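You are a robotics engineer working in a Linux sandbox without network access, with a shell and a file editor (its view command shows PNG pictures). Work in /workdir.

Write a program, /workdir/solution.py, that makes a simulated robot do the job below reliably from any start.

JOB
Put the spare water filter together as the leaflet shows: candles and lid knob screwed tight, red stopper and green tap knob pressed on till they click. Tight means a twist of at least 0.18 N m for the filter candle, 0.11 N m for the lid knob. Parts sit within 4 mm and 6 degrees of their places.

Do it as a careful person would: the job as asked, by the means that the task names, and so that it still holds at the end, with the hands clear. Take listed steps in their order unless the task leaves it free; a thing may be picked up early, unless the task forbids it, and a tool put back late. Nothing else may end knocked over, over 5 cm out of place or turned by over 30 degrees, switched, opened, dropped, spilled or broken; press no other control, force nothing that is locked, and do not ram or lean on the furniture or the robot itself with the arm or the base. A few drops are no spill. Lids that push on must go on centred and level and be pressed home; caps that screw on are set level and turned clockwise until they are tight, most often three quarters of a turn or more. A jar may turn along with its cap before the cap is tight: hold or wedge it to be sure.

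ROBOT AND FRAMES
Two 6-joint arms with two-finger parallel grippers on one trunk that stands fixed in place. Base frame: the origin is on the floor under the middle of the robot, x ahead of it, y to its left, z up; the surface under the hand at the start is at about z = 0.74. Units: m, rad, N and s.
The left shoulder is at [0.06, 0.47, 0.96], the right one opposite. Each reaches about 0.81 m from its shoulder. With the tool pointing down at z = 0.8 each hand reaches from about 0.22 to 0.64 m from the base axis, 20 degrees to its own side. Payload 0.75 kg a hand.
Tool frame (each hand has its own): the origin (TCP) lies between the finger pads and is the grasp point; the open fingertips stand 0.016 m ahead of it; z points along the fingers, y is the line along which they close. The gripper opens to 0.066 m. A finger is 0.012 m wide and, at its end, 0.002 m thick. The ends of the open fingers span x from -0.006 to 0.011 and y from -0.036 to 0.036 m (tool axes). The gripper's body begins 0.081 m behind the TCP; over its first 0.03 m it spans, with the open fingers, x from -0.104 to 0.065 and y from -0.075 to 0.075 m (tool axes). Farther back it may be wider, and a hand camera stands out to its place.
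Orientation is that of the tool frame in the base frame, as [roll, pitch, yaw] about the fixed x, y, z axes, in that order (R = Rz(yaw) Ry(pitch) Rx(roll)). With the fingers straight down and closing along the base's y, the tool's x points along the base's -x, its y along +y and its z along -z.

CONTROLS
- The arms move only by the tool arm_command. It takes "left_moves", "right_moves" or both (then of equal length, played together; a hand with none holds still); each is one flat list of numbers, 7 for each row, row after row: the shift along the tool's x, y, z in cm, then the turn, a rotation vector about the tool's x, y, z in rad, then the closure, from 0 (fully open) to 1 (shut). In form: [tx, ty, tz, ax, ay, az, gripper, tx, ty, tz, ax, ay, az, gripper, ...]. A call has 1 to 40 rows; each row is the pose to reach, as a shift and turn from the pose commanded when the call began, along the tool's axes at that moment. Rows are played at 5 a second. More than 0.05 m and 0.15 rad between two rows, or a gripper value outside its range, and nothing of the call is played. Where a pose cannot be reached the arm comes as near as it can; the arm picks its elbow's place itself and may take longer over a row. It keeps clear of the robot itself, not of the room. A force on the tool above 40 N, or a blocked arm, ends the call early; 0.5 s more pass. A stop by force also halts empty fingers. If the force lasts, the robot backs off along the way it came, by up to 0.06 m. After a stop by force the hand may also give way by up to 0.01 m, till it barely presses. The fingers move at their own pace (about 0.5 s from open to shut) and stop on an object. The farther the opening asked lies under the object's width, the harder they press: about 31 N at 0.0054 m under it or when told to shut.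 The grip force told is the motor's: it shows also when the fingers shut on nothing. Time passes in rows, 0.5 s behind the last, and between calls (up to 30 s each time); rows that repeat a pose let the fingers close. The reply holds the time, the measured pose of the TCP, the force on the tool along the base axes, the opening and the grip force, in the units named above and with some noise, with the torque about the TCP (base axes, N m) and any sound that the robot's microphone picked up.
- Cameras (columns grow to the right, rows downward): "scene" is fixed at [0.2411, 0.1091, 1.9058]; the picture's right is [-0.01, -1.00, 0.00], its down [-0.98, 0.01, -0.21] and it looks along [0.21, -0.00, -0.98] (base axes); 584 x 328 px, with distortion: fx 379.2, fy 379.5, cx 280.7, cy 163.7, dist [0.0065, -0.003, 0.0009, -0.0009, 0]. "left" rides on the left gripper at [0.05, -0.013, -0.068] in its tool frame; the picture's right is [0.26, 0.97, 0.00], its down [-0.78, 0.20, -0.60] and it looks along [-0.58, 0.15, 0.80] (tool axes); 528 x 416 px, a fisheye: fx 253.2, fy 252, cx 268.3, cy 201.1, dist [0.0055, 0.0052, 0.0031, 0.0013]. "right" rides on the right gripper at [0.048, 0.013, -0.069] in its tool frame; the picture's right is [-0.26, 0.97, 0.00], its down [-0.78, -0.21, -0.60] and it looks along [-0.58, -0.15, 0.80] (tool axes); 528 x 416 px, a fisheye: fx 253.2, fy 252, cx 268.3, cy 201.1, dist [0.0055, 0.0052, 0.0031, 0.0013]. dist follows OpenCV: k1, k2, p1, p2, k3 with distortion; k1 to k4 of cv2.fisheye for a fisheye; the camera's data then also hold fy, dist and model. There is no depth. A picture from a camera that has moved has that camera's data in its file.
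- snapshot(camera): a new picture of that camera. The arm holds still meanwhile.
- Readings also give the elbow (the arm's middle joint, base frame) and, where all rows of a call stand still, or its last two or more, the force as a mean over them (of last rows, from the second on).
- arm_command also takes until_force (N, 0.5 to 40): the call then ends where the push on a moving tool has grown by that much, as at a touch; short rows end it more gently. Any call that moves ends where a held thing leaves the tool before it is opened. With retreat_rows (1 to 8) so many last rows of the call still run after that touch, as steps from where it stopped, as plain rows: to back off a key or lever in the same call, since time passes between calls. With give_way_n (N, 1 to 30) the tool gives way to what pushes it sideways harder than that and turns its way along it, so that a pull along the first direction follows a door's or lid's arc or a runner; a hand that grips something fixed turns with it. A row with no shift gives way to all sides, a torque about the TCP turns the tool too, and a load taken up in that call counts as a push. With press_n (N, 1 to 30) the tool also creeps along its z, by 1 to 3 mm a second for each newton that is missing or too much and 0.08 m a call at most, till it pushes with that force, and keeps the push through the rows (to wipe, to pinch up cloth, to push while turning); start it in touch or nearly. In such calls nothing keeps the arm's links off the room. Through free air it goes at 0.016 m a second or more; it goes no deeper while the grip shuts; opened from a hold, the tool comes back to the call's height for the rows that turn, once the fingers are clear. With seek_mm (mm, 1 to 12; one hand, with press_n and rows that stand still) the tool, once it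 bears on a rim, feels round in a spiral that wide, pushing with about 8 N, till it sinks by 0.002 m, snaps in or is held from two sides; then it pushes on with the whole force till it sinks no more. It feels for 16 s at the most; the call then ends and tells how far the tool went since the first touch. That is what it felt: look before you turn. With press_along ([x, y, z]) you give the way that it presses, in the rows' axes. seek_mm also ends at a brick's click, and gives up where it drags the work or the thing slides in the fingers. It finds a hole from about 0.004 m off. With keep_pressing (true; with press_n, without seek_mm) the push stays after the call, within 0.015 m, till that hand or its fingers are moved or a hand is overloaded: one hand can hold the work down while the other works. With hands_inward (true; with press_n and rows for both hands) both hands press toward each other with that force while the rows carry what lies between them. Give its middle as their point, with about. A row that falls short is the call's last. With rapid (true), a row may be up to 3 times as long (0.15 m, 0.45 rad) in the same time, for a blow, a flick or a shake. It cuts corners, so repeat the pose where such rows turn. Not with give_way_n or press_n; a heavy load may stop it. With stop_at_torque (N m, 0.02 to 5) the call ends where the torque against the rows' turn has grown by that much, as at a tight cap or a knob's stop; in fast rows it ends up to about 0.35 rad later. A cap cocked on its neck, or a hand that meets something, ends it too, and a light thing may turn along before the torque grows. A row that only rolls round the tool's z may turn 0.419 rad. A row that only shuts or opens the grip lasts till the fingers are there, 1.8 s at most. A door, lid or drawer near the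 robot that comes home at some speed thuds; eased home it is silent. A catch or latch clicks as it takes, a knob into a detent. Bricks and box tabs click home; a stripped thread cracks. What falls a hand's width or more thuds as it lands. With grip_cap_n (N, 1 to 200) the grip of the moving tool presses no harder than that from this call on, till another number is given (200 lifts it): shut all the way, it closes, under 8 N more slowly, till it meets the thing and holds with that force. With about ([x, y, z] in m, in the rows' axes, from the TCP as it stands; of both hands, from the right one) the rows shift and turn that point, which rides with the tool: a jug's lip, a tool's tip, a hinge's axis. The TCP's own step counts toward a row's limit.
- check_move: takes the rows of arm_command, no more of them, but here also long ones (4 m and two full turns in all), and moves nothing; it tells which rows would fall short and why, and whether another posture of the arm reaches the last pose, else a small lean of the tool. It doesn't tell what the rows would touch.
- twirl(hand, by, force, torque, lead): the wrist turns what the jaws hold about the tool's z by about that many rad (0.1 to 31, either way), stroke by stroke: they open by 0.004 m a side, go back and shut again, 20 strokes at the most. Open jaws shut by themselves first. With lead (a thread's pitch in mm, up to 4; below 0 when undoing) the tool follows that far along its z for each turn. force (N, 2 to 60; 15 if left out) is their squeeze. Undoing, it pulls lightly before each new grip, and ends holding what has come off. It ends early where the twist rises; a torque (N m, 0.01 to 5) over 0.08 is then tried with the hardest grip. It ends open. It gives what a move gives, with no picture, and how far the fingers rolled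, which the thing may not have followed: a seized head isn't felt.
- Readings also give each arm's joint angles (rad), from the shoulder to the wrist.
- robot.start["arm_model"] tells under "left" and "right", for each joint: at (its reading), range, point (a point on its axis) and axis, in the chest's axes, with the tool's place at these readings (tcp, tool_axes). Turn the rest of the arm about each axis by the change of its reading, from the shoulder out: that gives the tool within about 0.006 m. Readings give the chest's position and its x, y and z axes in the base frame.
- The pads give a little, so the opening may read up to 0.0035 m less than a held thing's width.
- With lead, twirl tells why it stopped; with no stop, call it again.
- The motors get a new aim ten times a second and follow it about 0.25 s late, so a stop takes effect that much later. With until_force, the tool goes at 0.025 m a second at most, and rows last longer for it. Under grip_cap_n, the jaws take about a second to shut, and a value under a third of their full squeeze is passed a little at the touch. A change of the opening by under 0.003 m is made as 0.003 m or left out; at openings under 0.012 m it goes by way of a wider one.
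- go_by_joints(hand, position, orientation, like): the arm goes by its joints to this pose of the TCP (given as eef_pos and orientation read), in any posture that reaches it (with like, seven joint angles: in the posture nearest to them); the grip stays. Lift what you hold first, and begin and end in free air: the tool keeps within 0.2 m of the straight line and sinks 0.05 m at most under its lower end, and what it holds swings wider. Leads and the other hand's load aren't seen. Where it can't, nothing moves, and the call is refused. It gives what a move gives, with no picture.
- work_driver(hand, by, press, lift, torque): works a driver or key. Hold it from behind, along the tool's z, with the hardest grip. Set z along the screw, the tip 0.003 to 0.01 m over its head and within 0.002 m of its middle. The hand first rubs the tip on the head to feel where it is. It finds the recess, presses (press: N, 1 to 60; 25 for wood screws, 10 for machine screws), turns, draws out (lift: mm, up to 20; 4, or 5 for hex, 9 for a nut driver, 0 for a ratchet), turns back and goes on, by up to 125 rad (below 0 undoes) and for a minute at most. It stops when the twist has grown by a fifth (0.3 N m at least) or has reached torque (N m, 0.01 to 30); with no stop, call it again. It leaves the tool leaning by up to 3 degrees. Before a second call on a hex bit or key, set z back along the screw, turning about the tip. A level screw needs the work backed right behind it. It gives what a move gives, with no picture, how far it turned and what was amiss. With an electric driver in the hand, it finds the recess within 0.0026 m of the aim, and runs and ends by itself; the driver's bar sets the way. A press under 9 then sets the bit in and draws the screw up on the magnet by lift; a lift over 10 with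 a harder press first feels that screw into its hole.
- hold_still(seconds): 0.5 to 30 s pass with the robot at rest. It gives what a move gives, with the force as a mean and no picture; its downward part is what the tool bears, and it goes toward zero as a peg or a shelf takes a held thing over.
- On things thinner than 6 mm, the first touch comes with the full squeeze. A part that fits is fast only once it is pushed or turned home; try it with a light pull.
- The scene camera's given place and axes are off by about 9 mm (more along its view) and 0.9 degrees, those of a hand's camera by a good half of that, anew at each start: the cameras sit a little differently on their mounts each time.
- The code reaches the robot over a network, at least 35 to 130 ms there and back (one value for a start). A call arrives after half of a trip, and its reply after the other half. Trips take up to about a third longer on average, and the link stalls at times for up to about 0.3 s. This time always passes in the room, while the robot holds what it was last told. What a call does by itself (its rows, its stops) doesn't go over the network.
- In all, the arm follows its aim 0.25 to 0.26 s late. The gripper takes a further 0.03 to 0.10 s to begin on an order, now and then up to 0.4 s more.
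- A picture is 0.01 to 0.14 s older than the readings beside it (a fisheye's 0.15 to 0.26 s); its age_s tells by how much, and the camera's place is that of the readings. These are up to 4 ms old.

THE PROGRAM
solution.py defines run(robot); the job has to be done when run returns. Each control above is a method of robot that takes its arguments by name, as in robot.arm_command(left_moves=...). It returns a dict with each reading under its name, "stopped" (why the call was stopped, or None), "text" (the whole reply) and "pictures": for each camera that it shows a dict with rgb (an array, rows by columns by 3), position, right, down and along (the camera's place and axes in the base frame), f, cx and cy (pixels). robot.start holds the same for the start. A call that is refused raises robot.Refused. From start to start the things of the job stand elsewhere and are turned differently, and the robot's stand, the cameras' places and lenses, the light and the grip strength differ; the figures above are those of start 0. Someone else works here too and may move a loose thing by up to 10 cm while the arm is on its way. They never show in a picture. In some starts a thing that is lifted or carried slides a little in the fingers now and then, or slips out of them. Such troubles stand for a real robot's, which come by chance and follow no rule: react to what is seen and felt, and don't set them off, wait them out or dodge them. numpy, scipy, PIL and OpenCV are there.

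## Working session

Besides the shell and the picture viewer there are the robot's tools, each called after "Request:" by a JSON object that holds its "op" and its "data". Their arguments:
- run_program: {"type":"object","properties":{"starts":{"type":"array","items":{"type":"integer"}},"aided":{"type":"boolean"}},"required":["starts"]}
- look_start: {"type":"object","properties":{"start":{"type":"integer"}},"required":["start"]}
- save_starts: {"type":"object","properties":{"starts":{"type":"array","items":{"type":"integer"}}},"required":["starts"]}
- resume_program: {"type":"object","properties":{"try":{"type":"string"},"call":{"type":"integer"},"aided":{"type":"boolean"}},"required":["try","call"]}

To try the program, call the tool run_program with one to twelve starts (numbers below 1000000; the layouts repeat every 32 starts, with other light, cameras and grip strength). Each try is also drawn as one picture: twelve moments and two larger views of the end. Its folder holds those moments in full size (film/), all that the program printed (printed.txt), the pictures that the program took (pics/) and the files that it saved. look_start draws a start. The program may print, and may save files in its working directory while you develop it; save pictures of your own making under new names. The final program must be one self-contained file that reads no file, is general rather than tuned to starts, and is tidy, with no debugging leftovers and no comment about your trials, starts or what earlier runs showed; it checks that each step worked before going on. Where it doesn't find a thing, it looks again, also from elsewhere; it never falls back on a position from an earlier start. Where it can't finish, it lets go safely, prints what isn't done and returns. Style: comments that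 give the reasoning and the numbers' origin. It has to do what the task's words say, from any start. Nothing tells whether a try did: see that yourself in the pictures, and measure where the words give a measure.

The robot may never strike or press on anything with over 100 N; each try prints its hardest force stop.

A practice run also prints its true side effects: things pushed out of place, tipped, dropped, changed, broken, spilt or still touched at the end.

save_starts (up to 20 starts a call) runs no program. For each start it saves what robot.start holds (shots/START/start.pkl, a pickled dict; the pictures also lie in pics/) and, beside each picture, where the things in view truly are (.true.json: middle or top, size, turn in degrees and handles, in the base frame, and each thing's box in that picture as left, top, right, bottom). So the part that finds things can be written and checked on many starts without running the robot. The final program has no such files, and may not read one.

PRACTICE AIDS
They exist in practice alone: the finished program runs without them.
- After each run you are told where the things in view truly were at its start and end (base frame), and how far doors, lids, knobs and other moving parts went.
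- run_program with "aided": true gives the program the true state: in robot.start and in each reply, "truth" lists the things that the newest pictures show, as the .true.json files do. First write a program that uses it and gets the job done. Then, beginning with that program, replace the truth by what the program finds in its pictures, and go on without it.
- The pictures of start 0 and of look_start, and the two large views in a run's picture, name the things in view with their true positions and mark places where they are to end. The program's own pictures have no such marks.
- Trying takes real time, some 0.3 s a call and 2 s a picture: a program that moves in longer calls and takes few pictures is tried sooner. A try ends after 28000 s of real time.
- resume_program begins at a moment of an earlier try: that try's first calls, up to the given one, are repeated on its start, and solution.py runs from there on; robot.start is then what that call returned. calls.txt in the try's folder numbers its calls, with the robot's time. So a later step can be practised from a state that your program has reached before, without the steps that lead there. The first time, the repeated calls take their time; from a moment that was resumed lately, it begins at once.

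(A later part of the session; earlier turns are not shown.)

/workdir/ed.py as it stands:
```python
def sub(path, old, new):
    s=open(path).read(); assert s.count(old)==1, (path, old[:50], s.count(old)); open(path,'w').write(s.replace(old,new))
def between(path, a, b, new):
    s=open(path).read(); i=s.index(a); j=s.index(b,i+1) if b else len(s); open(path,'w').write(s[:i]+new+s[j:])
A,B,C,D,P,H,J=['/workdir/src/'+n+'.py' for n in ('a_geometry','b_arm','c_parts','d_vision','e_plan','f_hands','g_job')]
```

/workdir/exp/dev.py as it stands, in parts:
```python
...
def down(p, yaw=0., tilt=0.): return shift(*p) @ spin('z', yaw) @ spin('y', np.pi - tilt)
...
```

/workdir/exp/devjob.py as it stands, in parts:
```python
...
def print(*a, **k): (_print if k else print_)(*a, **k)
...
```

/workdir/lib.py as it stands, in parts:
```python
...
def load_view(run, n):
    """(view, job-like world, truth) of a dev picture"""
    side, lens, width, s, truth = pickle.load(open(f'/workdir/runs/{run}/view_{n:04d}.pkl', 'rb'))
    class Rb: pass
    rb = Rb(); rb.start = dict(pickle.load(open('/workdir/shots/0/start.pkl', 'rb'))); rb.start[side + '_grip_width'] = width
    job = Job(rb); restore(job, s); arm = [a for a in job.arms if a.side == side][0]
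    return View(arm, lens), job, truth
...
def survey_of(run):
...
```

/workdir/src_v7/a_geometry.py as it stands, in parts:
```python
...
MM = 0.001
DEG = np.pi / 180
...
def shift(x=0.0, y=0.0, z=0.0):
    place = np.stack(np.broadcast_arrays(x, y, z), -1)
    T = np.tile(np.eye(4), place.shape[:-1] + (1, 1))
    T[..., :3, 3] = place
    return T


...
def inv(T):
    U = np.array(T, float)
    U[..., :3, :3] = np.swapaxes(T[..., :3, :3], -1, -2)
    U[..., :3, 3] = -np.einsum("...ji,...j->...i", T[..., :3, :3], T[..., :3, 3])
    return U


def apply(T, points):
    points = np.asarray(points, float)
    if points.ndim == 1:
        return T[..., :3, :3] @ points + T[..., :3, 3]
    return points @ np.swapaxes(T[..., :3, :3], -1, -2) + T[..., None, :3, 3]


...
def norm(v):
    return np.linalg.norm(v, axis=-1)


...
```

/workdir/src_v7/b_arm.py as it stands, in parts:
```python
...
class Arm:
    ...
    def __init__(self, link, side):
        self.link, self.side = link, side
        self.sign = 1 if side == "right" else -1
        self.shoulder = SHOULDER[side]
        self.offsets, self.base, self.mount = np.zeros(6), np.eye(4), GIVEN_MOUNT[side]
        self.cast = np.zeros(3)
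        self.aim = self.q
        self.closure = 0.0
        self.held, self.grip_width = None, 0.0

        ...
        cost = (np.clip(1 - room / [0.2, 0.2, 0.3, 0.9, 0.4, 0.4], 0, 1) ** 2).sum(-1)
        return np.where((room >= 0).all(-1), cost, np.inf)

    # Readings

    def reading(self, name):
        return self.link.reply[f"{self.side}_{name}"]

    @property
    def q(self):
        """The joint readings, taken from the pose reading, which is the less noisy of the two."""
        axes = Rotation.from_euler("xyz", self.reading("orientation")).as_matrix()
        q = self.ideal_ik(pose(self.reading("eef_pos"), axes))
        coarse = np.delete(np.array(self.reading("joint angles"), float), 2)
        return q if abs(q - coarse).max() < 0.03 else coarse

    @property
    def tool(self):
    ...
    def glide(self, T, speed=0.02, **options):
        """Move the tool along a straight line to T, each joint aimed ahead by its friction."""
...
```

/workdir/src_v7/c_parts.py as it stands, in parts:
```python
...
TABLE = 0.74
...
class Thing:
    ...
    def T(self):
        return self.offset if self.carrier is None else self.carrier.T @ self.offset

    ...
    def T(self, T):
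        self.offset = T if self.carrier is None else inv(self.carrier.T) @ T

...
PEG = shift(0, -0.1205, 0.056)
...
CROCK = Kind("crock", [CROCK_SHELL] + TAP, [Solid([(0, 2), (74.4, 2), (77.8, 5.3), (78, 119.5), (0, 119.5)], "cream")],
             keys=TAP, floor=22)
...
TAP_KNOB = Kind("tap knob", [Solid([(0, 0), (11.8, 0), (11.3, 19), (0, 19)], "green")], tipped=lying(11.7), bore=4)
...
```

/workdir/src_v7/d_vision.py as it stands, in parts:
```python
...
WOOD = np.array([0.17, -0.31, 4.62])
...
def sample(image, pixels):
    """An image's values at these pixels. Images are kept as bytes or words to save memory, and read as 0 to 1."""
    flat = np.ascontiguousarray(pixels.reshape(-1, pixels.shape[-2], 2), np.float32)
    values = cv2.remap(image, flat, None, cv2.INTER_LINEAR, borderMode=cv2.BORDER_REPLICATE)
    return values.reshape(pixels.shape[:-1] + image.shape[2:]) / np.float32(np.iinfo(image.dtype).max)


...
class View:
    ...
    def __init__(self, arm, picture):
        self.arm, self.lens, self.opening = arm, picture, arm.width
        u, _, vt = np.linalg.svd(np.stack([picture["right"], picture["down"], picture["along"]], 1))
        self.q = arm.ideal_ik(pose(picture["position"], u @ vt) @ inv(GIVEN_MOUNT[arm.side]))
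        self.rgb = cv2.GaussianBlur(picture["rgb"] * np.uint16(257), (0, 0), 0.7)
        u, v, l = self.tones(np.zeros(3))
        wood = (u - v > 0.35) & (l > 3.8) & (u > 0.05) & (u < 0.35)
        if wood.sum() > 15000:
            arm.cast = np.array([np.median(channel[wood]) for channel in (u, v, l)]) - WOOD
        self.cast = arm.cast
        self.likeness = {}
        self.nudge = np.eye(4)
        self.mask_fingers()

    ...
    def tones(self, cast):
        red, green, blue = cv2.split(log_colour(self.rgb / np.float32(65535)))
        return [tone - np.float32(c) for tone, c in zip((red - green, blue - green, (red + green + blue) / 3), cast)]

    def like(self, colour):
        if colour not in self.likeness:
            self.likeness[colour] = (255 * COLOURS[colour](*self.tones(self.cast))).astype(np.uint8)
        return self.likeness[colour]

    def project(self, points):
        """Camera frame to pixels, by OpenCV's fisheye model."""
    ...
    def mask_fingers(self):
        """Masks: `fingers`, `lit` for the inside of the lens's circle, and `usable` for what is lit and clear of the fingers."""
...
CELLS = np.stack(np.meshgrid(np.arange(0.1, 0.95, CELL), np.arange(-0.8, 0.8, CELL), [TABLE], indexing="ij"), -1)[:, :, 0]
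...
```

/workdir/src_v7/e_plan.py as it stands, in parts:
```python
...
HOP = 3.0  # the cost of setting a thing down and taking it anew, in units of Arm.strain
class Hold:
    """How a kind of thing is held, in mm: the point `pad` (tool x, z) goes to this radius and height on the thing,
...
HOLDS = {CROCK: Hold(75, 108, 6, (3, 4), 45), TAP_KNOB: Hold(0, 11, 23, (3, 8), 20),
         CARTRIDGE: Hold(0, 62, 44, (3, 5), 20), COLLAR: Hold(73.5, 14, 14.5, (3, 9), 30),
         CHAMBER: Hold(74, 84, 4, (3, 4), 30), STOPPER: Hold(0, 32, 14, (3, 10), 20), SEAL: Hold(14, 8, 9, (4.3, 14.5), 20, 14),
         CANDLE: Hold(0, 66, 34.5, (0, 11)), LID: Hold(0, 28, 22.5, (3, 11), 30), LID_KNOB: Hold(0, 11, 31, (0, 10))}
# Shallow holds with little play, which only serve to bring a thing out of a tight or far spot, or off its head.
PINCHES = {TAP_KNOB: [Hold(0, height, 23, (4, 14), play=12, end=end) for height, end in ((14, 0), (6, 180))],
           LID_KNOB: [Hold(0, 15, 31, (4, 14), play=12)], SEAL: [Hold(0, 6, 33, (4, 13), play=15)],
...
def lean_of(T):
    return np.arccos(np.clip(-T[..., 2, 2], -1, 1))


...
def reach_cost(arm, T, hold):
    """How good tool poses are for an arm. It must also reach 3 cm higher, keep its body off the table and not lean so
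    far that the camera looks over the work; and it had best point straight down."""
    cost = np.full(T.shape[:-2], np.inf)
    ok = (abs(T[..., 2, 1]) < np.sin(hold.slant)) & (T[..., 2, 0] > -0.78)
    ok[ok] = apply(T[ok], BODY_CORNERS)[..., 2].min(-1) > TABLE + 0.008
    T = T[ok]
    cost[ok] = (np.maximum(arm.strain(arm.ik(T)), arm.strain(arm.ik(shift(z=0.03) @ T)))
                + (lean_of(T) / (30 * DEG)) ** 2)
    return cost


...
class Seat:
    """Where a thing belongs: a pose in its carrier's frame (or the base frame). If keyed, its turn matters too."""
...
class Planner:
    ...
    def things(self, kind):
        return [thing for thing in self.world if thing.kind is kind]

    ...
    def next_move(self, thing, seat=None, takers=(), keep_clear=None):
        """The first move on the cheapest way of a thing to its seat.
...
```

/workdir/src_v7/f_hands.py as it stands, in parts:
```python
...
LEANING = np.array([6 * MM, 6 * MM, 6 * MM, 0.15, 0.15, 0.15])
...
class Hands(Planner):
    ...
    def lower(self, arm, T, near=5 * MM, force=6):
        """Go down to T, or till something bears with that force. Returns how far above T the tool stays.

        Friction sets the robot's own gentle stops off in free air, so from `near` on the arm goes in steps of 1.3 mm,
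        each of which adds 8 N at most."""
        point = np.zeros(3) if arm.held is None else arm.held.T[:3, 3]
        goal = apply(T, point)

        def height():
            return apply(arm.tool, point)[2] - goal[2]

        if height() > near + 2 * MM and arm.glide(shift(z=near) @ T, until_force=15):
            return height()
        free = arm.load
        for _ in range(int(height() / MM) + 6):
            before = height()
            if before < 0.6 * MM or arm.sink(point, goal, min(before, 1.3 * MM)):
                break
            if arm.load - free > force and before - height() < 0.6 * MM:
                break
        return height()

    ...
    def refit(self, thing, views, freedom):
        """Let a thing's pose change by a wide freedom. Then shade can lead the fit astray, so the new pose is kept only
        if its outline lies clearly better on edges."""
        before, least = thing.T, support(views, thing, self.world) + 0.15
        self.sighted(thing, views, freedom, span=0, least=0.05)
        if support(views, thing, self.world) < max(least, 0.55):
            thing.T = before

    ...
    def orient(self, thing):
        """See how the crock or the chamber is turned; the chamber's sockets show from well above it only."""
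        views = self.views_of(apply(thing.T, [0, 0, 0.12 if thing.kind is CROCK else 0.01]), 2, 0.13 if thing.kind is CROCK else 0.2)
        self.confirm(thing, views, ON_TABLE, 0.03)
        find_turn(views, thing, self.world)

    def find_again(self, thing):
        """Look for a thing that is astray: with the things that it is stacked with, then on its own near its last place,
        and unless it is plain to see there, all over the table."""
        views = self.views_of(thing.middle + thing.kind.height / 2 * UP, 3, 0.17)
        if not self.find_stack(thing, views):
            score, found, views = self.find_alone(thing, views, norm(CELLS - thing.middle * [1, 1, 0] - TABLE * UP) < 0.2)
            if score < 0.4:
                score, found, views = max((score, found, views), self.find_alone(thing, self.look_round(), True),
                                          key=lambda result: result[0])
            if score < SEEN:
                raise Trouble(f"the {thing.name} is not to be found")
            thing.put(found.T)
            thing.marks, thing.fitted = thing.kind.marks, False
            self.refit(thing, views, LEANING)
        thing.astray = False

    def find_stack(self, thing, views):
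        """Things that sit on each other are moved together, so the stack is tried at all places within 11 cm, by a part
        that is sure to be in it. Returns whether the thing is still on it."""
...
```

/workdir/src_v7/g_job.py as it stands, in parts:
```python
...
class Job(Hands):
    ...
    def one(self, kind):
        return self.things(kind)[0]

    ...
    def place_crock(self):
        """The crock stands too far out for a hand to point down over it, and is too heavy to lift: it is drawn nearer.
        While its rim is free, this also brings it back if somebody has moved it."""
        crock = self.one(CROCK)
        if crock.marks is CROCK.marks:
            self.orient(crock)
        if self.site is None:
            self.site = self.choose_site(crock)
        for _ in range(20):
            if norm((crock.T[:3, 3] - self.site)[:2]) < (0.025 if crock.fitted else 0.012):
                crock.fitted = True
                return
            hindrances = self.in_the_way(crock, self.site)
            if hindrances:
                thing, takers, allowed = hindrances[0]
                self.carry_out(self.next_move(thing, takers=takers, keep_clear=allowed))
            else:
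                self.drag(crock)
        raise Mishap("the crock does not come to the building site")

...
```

View /workdir/v/a.png

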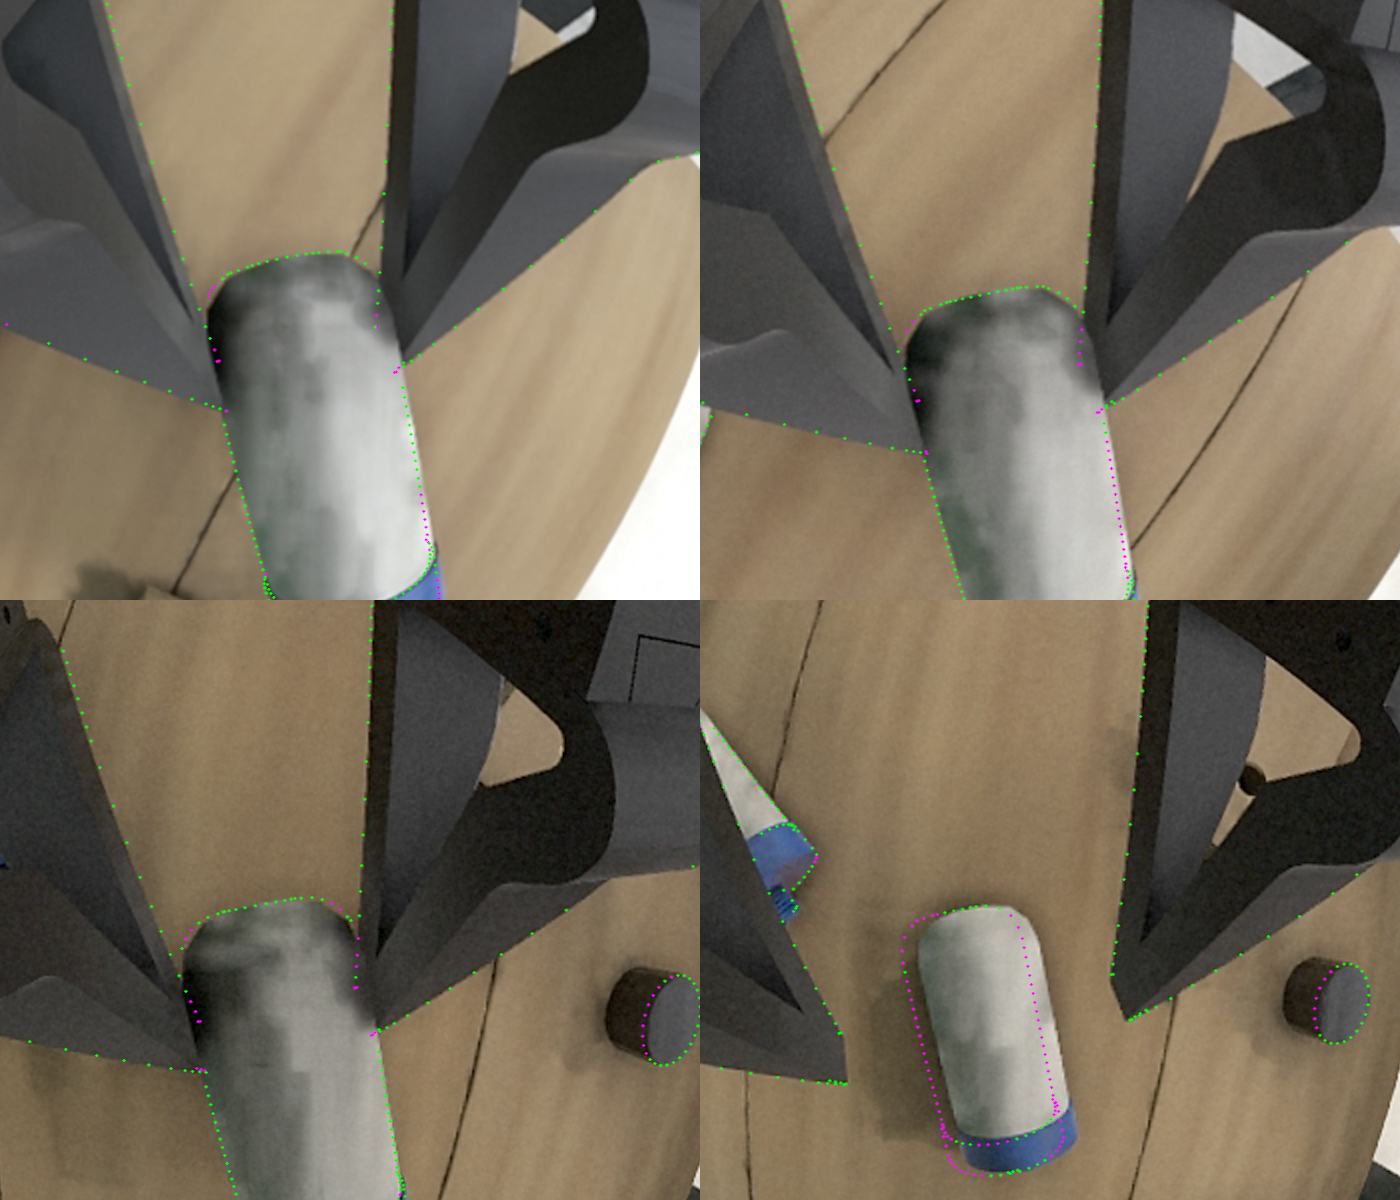

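```bash
cd /workdir && cat > /tmp/e.py <<'EOF'
from ed import *
sub(P, '''    """How good tool poses are for an arm. It must also reach 3 cm higher, keep its body off the table and not lean so
    far that the camera looks over the work; and it had best point straight down."""''',
'''    """How good tool poses are for an arm. It must also reach 3 cm higher and keep its body off the table. It had best
    point straight down; leaning by over 48 degrees toward the camera, which then looks over the work, is a last resort."""''')
sub(P, "(T[..., 2, 0] > -0.78)", "(T[..., 2, 0] > -0.85)")
sub(P, "                + (lean_of(T) / (30 * DEG)) ** 2)", "                + (lean_of(T) / (30 * DEG)) ** 2 + HOP * (T[:, 2, 0] < -0.75))")
sub(P, "Hold(0, height, 23, (4, 14), play=12, end=end)", "Hold(0, height, 23, (4, 14), play=10, slant=31, end=end)")
sub(H, '''        if height() > near + 2 * MM and arm.glide(shift(z=near) @ T, until_force=15):
            return height()
''', '''        if height() > near + 2 * MM:
            arm.glide(shift(z=near) @ T, until_force=15)
''')
sub(H, '''        Friction sets the robot's own gentle stops off in free air, so from `near` on the arm goes in steps of 1.3 mm,
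        each of which adds 8 N at most."""''', '''        Friction sets the robot's own gentle stops off in free air, so from such a stop or from `near` on the arm goes in
        steps of 1.3 mm, each of which adds 8 N at most."""''')
sub(H, '''            self.refit(thing, views, LEANING)
        thing.astray = False
''', '''            self.refit(thing, views, LEANING)
            if thing.kind.keys and not thing.lies:
                self.orient(thing)
        thing.astray = False
''')
sub(J, '''        if crock.marks is CROCK.marks:
            self.orient(crock)
''', '')
sub(B, "self.cast = np.zeros(3)", "self.cast = None")
between(D, "        u, v, l = self.tones(np.zeros(3))", "    @property\n    def camera", '''        self.likeness, self.nudge = {}, np.eye(4)
        self.mask_fingers()
        self.cast = self.find_cast()

''')
sub(D, "    def like(self, colour):", '''    def find_cast(self):
        """How far the table's wood is from WOOD in this picture. A camera's first picture takes for wood what covers
        most of the ground ahead of the robot; that cast also stands in where a picture shows little of the table."""
        if self.arm.cast is None:
            pixels = self.project(apply(inv(self.camera), CELLS[norm((CELLS - [0.46, 0, TABLE]) / [0.16, 0.55, 1]) < 1]))
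            columns, rows = pixels[sample(self.usable, pixels) > 0.99].astype(int).T
            self.arm.cast = np.array([np.median(tone[rows, columns]) for tone in self.tones(WOOD)])
        u, v, l = self.tones(self.arm.cast)
        wood = (u - v > 0.35) & (l > 3.8) & (u > 0.05) & (u < 0.35)
        return self.arm.cast + (np.median(np.c_[u[wood], v[wood], l[wood]], 0) - WOOD if wood.sum() > 15000 else 0)

    def like(self, colour):''')
EOF
python3 /tmp/e.py; cat > /tmp/t.py <<'EOF'
from lib import *
for run in sorted(glob.glob('runs/03[12]*')):
    run=run[5:]; job,views,tt=survey_of(run)
    print(run,*[f'{(a.cast-np.median([v.cast for v in views if v.arm is a],0)).round(2)}' for a in job.arms])
EOF
export OMP_NUM_THREADS=1 OPENBLAS_NUM_THREADS=1; python3 /tmp/t.py > v/o1.txt & python3 exp/s3.py 032_start133 032_start134 | grep -v dirs; wait; cat v/o1.txt
cat > /tmp/t2.py <<'EOF'
from lib import *
v,job,tt=load_view('032_start131',305); t=job.things(TAP_KNOB)[0]
f=sorted(glob.glob('runs/032_start131/view_*.pkl'))[-1]; v,job,tt=load_view('032_start131',int(f[-8:-4])); t=job.things(TAP_KNOB)[0]; print(t.T, job.one(CROCK).T[:3,3])
m=job.next_move(t,Seat(job.one(CROCK),PEG)); print(m.thing.name,m.arm.side,m.hold is HOLDS[m.thing.kind],lean_of(m.tool)/DEG,m.cost,m.target.T)
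EOF
tail -25 runs/032_start131/log.txt | head -12| cut -c1-160; python3 /tmp/t2.py
```

```text
032_start133 21s median 1.0 [] []  -0.2
032_start134 20s median 0.8 [] []  0.4
031_start106 [ 0.01 -0.01 -0.03] [ 0.   -0.    0.12]
031_start107 [ 0.   -0.01 -0.03] [-0.    0.    0.11]
031_start109 [ 0.   -0.    0.05] [ 0.01 -0.01 -0.06]
031_start110 [ 0.   -0.    0.03] [ 0.01 -0.01  0.01]
031_start112 [ 0.   -0.01  0.14] [ 0.   -0.01  0.1 ]
031_start114 [-0.03  0.02  0.06] [ 0.01 -0.    0.12]
031_start116 [-0.   -0.    0.03] [-0.01  0.01  0.08]
031_start117 [-0.03  0.03  0.04] [ 0.   -0.    0.23]
031_start119 [-0.01  0.03  0.01] [ 0.01 -0.01 -0.02]
031_start120 [-0.02  0.03  0.09] [ 0.   -0.    0.07]
031_start121 [-0.01  0.04  0.06] [ 0.   -0.01  0.03]
031_start123 [-0.07  0.14 -0.  ] [ 0.01 -0.01  0.06]
032_start128 [-0.01  0.    0.01] [ 0.01 -0.01 -0.11]
032_start129 [ 0.   -0.    0.07] [ 0.01 -0.01 -0.02]
032_start130 [ 0.   -0.    0.02] [ 0.   -0.    0.06]
032_start131 [-0.01  0.02  0.07] [ 0.  -0.   0.1]
032_start132 [ 0.   -0.    0.02] [ 0.   -0.    0.17]
032_start133 [-0.01  0.02  0.12] [ 0.   -0.01 -0.03]
032_start134 [0.   0.01 0.15] [-0.    0.03  0.12]
032_start135 [-0.02  0.03  0.01] [ 0.01 -0.01  0.  ]
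032_start136 [ 0.01 -0.01 -0.02] [ 0.01 -0.    0.08]
032_start137 [ 0.01 -0.01 -0.01] [ 0.   -0.    0.25]
032_start138 [ 0.   -0.    0.07] [ 0.   -0.01  0.02]
032_start139 [ 0.   -0.01 -0.  ] [-0.    0.01  0.18]
    log('STEP', name); job.persist(step); log(stack(job)); checkpoint(job, k)
                       ~~~~~~~~~~~^^^^^^
  File "solution.py", line 2299, in persist
    return step()
  File "solution.py", line 2198, in fit_tap_knob
    self.snap_on(self.loose(TAP_KNOB), Seat(self.one(CROCK), PEG), 7 * MM, most=20)
    ~~~~~~~~~~~~^^^^^^^^^^^^^^^^^^^^^^^^^^^^^^^^^^^^^^^^^^^^^^^^^^^^^^^^^^^^^^^^^^^
  File "solution.py", line 2139, in snap_on
    arm, seat = self.insert(thing, seat, depth)
                ~~~~~~~~~~~^^^^^^^^^^^^^^^^^^^^
  File "solution.py", line 2118, in insert
    arm, seat = self.bring(thing, seat, depth)
[[ 0.0001  0.2719 -0.9623  0.3315]
 [ 0.     -0.9623 -0.2719 -0.1931]
 [-1.     -0.     -0.0001  0.7518]
 [ 0.      0.      0.      1.    ]] [ 0.2958 -0.0645  0.7402]
tap knob right False 15.000044286578184 14.800331970018105 [[ 0.     -1.      0.      0.46  ]
 [ 0.      0.      1.     -0.1255]
 [-1.      0.      0.      0.7517]
 [ 0.      0.      0.      1.    ]]
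```

```bash
cd /workdir && cat > /tmp/e.py <<'EOF'
from ed import *
between(D, "    def find_cast(self):", "    def like(self, colour):", '''    def find_cast(self):
        """How far the table's wood is from WOOD; a picture that shows little of it keeps the camera's last cast. In the
        first picture, the warmer half of the ground ahead of the robot is taken for wood."""
        cast = self.arm.cast
        if cast is None:
            pixels = self.project(apply(inv(self.camera), CELLS[norm((CELLS - [0.46, 0, TABLE]) / [0.16, 0.55, 1]) < 1]))
            columns, rows = pixels[sample(self.usable, pixels) > 0.99].astype(int).T
            u, v, l = (tone[rows, columns] for tone in self.tones(WOOD))
            cast = np.median(np.c_[u, v, l][u - v >= np.median(u - v)], 0)
        u, v, l = self.tones(cast)
        wood = (u - v > 0.35) & (l > 3.8) & (u > 0.05) & (u < 0.35)
        return cast + (np.median(np.c_[u[wood], v[wood], l[wood]], 0) - WOOD if wood.sum() > 15000 else 0)

''')
sub(D, "self.cast = self.find_cast()", "self.cast = arm.cast = self.find_cast()")
EOF
python3 /tmp/e.py; cat > /tmp/t.py <<'EOF'
from lib import *
R=[]
for run in sorted(glob.glob('runs/03[12]*')+glob.glob('runs/02[89]*')):
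    run=run[5:]; job,views,tt=survey_of(run)
    for k in (0,9): R.append(views[k].cast-np.median([v.cast for v in views[k:k+9]],0))
print(np.min(R,0),np.max(R,0))
EOF
export OMP_NUM_THREADS=1 OPENBLAS_NUM_THREADS=1; python3 /tmp/t.py > v/o1.txt & python3 exp/s3.py 032_start133 031_start123 | grep -v dirs; wait; cat v/o1.txt; grep -A40 'MOVED filter crock' runs/032_start129/log.txt | cut -c1-170 | head -50
```

```text
032_start133 23s median 1.0 [] []  -0.2
031_start123 24s median 0.7 [] []  -0.2
[-0.0016 -0.0136 -0.0899] [ 0.008  -0.0005  0.1801]
[152]    MOVED filter crock [ 0.328 -0.088  0.8  ] [ 0.386 -0.166  0.8  ] hands [0.74 0.34]
[156]   saw tap knob 0.2 -0.4 -0.6 score 0.85 n 42 moved 0.3/0.1
[160]  lower 0.4 F 1
[162]  close tap knob w 22.6 relax moved [-0.4  0.   0.1] close moved [0.1 0.2 0. ] F -0
[162]  grasp tap knob width 22.6 tool miss [-0.5  0.6  0.4]
[165]   saw held tap knob 0.2 -1.8 -0.4 tilt 1/1 score 0.79 n 26 moved 0.7/0.1
[174]   saw held tap knob -0.3 -1.1 -1.1 tilt 1/1 score 0.81 n 26 moved 0.1/0.1
[174]   saw crock -57.8 78.9 -0.6 yaw -0.3 score -0.14 n 67 moved 0.0/0.0
[174] MISHAP the crock is not where it was; trying again
[199]   saw crock 24.7 -24.4 -0.8 yaw 85.9 score 0.89 n 235 moved 0.6/0.5
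[199]  find_again crock 24.5 -24.5 -0.2 yaw 86.0
[201]   saw held tap knob -0.6 0.3 -0.2 tilt 26/26 score 0.44 n 27 moved 3.1/0.1
[201]   slide accepted tap knob -0.6 0.3 -0.2 tilt 26/26
[205]   saw held tap knob -0.1 -0.2 -0.0 score 0.53 n 27 moved 0.2/0.0
[209]  lower 3.2 F 7 held tap knob -0.7 -0.3 -0.3 | 
[212]  let_go tap knob -0.7 -0.3 -0.5 
[220]   saw crock 24.7 -24.9 -0.5 yaw 86.2 score 0.92 n 166 moved 0.6/0.2
[220]  drag_leg right [-0.0539  0.0772  0.    ]
[225]   saw crock 0.3 -0.8 -0.5 yaw 0.7 score 0.90 n 164 moved 1.0/0.4
[232]  lower -1.2 F 1
[234]  close crock w 6.8 relax moved [-0.4 -0.5 -0. ] close moved [-0.  -0.6  0.3] F 1
[234]  grasp crock width 6.8 tool miss [-2.3 -2.  -0.9]
[245]  haul crock 0.3 0.1 -0.4 yaw 0.9
[256]   saw crock -1.3 0.3 -0.7 yaw 0.2 score 0.78 n 213 moved 1.7/0.7
[256]  next_move tap knob right lean 0 cost 0.2 from [ 0.461 -0.3  ] -> crock [ 0.233 -0.092  0.795]
[264]   saw crock -0.6 0.5 0.1 yaw 0.0 score 0.71 n 320 moved 1.3/0.2
[270]   saw tap knob -0.1 -0.1 -1.2 score 0.72 n 41 moved 0.9/0.1
[279]  lower 0.1 F 0
[281]  close tap knob w 22.6 relax moved [0.6 0.4 0.2] close moved [-0.5 -0.2  0.5] F 0
[281]  grasp tap knob width 22.6 tool miss [ 0.2 -0.2  0.8]
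[284]   saw held tap knob -0.9 -0.7 -0.6 tilt 0/1 score 0.62 n 29 moved 1.0/0.1
[290]   saw held tap knob -1.2 -0.6 -0.4 score 0.80 n 29 moved 0.6/0.1
[290]   saw crock -0.8 0.5 0.2 yaw 0.3 score 0.67 n 151 moved 0.2/0.3
[300]  lower 12.5 F 3 held tap knob -0.6 -1.0 -0.9 | tap knob in crock: -1.3 -121.0 74.0 tilt 0 yaw -4/-88
[313]  lower 12.4 F 7 held tap knob -1.2 -0.3 -1.1 | tap knob in crock: -0.2 -119.0 74.0 tilt 0 yaw -4/-88
[325]  lower 14.3 F 8 held tap knob -1.0 -0.5 -1.2 tilt 0/1 | tap knob in crock: -2.2 -119.0 76.0 tilt 1 yaw -3/-88
[343]  lower 5.5 F 11 held tap knob -1.1 -1.1 -1.0 | tap knob in crock: 0.4 -120.0 67.0 tilt 0 yaw -4/-89
[347]    >> arm_command {} heard: snap
[347]  press F 17
[350]  let_go tap knob -1.1 -2.4 -0.5 tap knob in crock: 0.4 -120.0 66.0 tilt 0 yaw -4/-89
[350] STACK [356. -87.] -89.0 t0 | knob 0 -120 66
```

```bash
cd /workdir && grep -h -o 'heard: .*' runs/0[23]*/log.txt | sort | uniq -c | sort -rn | head; awk 'length>120{print FILENAME":"FNR": "length}' src/*.py | wc -l; awk 'length>120{print FILENAME":"FNR": "$0}' src/*.py | sed 's/src\///' | cut -c1-175; python3 -m pyflakes --version 2>&1 | head -1; python3 -m pylint --version 2>&1 | head -1
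```

```text
     80 heard: snap
     58 heard: thud
      3 heard: thud, thud
      1 heard: thud, thud, thud
      1 heard: thud | stopped in row 5 (left hand): the held thing left the tool
      1 heard: thud | stopped in row 11 (right hand): the held thing left the tool
      1 heard: thud | stopped in row 11 (left hand): the held thing left the tool
      1 heard: snap | stops so far: 2, the hardest at 43 N
57
b_arm.py:167:         """Friction lets each joint rest this far (rad) to either side of its aim; the shoulder's grows with its load."""
c_parts.py:16:     """A solid of revolution about the z axis of `at`; its (radius, height) profile runs with the material on the left."""
c_parts.py:91:     """A circle on a surface where a colour ends. `facing` is the surface's normal and `outward` leads out of the colour,
c_parts.py:159:     def __init__(self, name, solids, marks=None, aloft=None, keys=(), rest=np.eye(4), tipped=None, stud=0, bore=0, floor=0):
c_parts.py:240:                keys=[Ring(9.5, 6.5, UPWARD, SIDEWAYS, "brass", socket) for socket in SOCKETS], tipped=lying(75.5), floor=4)
c_parts.py:243: COLLAR = Kind("collar", [Solid([(66.2, 0), (71, 0), (71, 8), (80.8, 8), (80.5, 19.7), (66.2, 19.7), (66.2, 0)], "blue")])
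d_vision.py:25:     "black": lambda u, v, l: every(over(-l, -4.15, 0.2), over(v, -0.26, 0.08), over(-v, -0.3, 0.08), over(-u, -0.4, 0.1)),
d_vision.py:27:     "gloss": lambda u, v, l: np.maximum(every(over(-l, -3.95, 0.2), over(-v, -0.3, 0.08), over(-u, -0.4, 0.1), over(u, -0.25, 0.06)),
d_vision.py:30:     "finger": lambda u, v, l: every(over(-l, -4.6, 0.2), over(v, -0.16, 0.08), over(u, -0.2, 0.06), over(-v, -0.25, 0.08)),
d_vision.py:78:             pixels = self.project(apply(inv(self.camera), CELLS[norm((CELLS - [0.46, 0, TABLE]) / [0.16, 0.55, 1]) < 1]))
d_vision.py:102:         """Masks: `fingers`, `lit` for the inside of the lens's circle, and `usable` for what is lit and clear of the fingers."""
d_vision.py:141:         stretches = [stretch for part in others if part.fast and part.carrier is thing for stretch in self.outline(part, others)]
d_vision.py:251:                 joints = zip(arm.chain(view.q + arm.offsets), (5, 4, 4, 5, 4, 5), (arm.sign, 1, 1, arm.sign, 1, arm.sign))
d_vision.py:285:     is about 0.7 for a thing in plain sight and 0 for none, and notes on the thing how many outline points are in sight."""
d_vision.py:345: CELLS = np.stack(np.meshgrid(np.arange(0.1, 0.95, CELL), np.arange(-0.8, 0.8, CELL), [TABLE], indexing="ij"), -1)[:, :, 0]
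d_vision.py:375:         in_sight = np.where(ground[..., 2] > TABLE, sample(view.usable, pixels), sample(view.open_ground(world), pixels))
d_vision.py:476:     alike = any({thing.kind, other.kind} <= group for group in ({SEAL, LID_KNOB}, {CANDLE, CARTRIDGE}, {COLLAR, LID, CHAMBER}))
e_plan.py:13: # The plate on which the arms stand, with the margin that the robot keeps from it, ends here, toward the table and upward.
e_plan.py:43: # the candle by the fingertips, so that the fingers turn clear of the chamber's rim. A seal stays round if held by its wall.
e_plan.py:46:          CHAMBER: Hold(74, 84, 4, (3, 4), 30), STOPPER: Hold(0, 32, 14, (3, 10), 20), SEAL: Hold(14, 8, 9, (4.3, 14.5), 20, 14),
e_plan.py:53:            STOPPER: [Hold(0, height, 14, (4, 13), play=10, slant=31, end=end) for height in (21, 28, 36) for end in (0, 180)],
e_plan.py:54:            CANDLE: [Hold(0, height, 35, (4, 12), play=12, slant=46, end=end) for height in (14, 40, 66) for end in (0, 180)]}
e_plan.py:101:     point straight down; leaning by over 48 degrees toward the camera, which then looks over the work, is a last resort."""
e_plan.py:120:             cost[ok] += np.where(gap.min(1) > 0.5 * MM - slack, 0.15 * (np.maximum(1 - gap / 0.01, 0) ** 3).sum(1), np.inf)
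e_plan.py:140:     """One pick and place: the cheapest of a hold's grasps (or of those given), and the seat or resting place that it leads to."""
e_plan.py:152:         """The thing's pose in the tool frame once the pads, closing now, have brought what they hold to their middle."""
e_plan.py:187:             room = np.minimum(free, self.table + (0.01 if upright else -0.01)) - (kind.radius if upright else kind.reach)
e_plan.py:213:         moves = [Move(thing, arm, hold, pick[arm] + (finish[arm] if seat and seat.keyed else finish[arm].min(1)[:, None]), seat)
e_plan.py:238:                 carried = {arm: np.minimum(finish[arm].min(1), HOP + (cost[arm] + onward[:, None]).min(0)) for arm in cost}
e_plan.py:253:         """A move, by any hold, to an open place near by where the thing is easy to take and the map keep_clear allows it.
e_plan.py:257:                   if not place.carrier and keep_clear[cell_of(apply(place.T, thing.kind.middle))] > thing.kind.reach + 0.015]
e_plan.py:270:                     rough = ease + (pick.min(1) + reach_cost(arm, poses[:, None, None] @ hold.grasps[:, ::3], hold).min(2)).min(1)
e_plan.py:279:         loose = [other for other in self.standing(thing) if other.kind in HOLDS and other.kind is not CROCK and not other.fitted]
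e_plan.py:282:             best = cheapest(Move(Thing(thing.kind, T), arm, hold, self.costs_at(arm, thing, hold, T, hold.opening, other), None)
e_plan.py:284:             move = best and self.way_out(other, room_beside(footprint(apply(best.tool, hand_points(best.hold.opening)))))
e_plan.py:309:         cost = reach_cost(arm, poses @ TURNS @ inv(thing.T), thing.hold).min(1) + 3 * norm(poses[:, 0, :3, 3] - arm.tool[:3, 3])
e_plan.py:371:             for share, (shoulder, elbow, pitch) in ((s, p) for s in (0.5, 0, 1) for p in ((-0.5, 1.6, 1.6), (-0.7, 1.4, 1.7))):
e_plan.py:383:         """An arm and a tool pose from which a place shows ahead of the fingers, from another side than `unlike` views."""
e_plan.py:406:         later and a map of where it may go: those on the crock's way, and those the finished filter would put out of reach."""
e_plan.py:421:         return sorted(found, key=lambda entry: entry[0].middle[1])  # from the right, which frees the middle for handing over
e_plan.py:432:         """Where to build. A hand that points down reaches 0.55 m at the height of the lid knob, and the sockets lie 3 cm
e_plan.py:433:         off the middle, so the site should be within 0.49 m of the right shoulder, and then as near the left as can be."""
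e_plan.py:466:             cost = np.array([pose_cost(arm, shift(*way * share) @ tools, hold, hold.opening, others) for share in shares])
f_hands.py:7: # Tool places (x, y, z), yaws and leans from which the right hand's camera sees its half of the table from all sides; the
f_hands.py:64:         Friction sets the robot's own gentle stops off in free air, so from such a stop or from `near` on the arm goes in
f_hands.py:157:         views = self.views_of(apply(thing.T, [0, 0, 0.12 if thing.kind is CROCK else 0.01]), 2, 0.13 if thing.kind is CROCK else 0.2)
f_hands.py:162:         """Look for a thing that is astray: with the things that it is stacked with, then on its own near its last place,
f_hands.py:166:             score, found, views = self.find_alone(thing, views, norm(CELLS - thing.middle * [1, 1, 0] - TABLE * UP) < 0.2)
f_hands.py:197:         """The best sign of a thing on the allowed cells, checked from close by: its score, a twin there, and the views."""
f_hands.py:246:         move = cheapest(Move(thing, arm, hold, self.costs_at(arm, thing, hold, thing.T, hold.opening)[fit], None, hold.grasps[fit])
f_hands.py:296:         self.refit(thing, [view], np.r_[0.7 * MM + 3.5 * MM * abs(arm.tool[2, :3]), 0.01, 0.15 if thing.pivots else 0.015, 0.02])
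f_hands.py:333:         """Lower the held thing from clear above a rim that is `depth` high to the pose T. Returns how far it stays above T."""
f_hands.py:422:         """Aims that turn the held part on by these angles, clockwise about the upright through centre, and push it down."""
f_hands.py:457:         """Turn the held part down its thread of so many turns till it takes the twist `tight`; thing.turned keeps count.
g_job.py:29:         """Bring a thing over a seat that takes it `depth` deep. Returns the arm that holds it, and the seat as turned."""
g_job.py:65:         thing = next((thing for thing in self.things(kind) if thing.fitted and not thing.fast), None) or self.loose(kind)
g_job.py:71:             # The thread's mouth centres a part from 2 mm off, but takes it too little deep to feel; the turns will tell.
python3.13: No module named pyflakes
python3.13: No module named pylint
```

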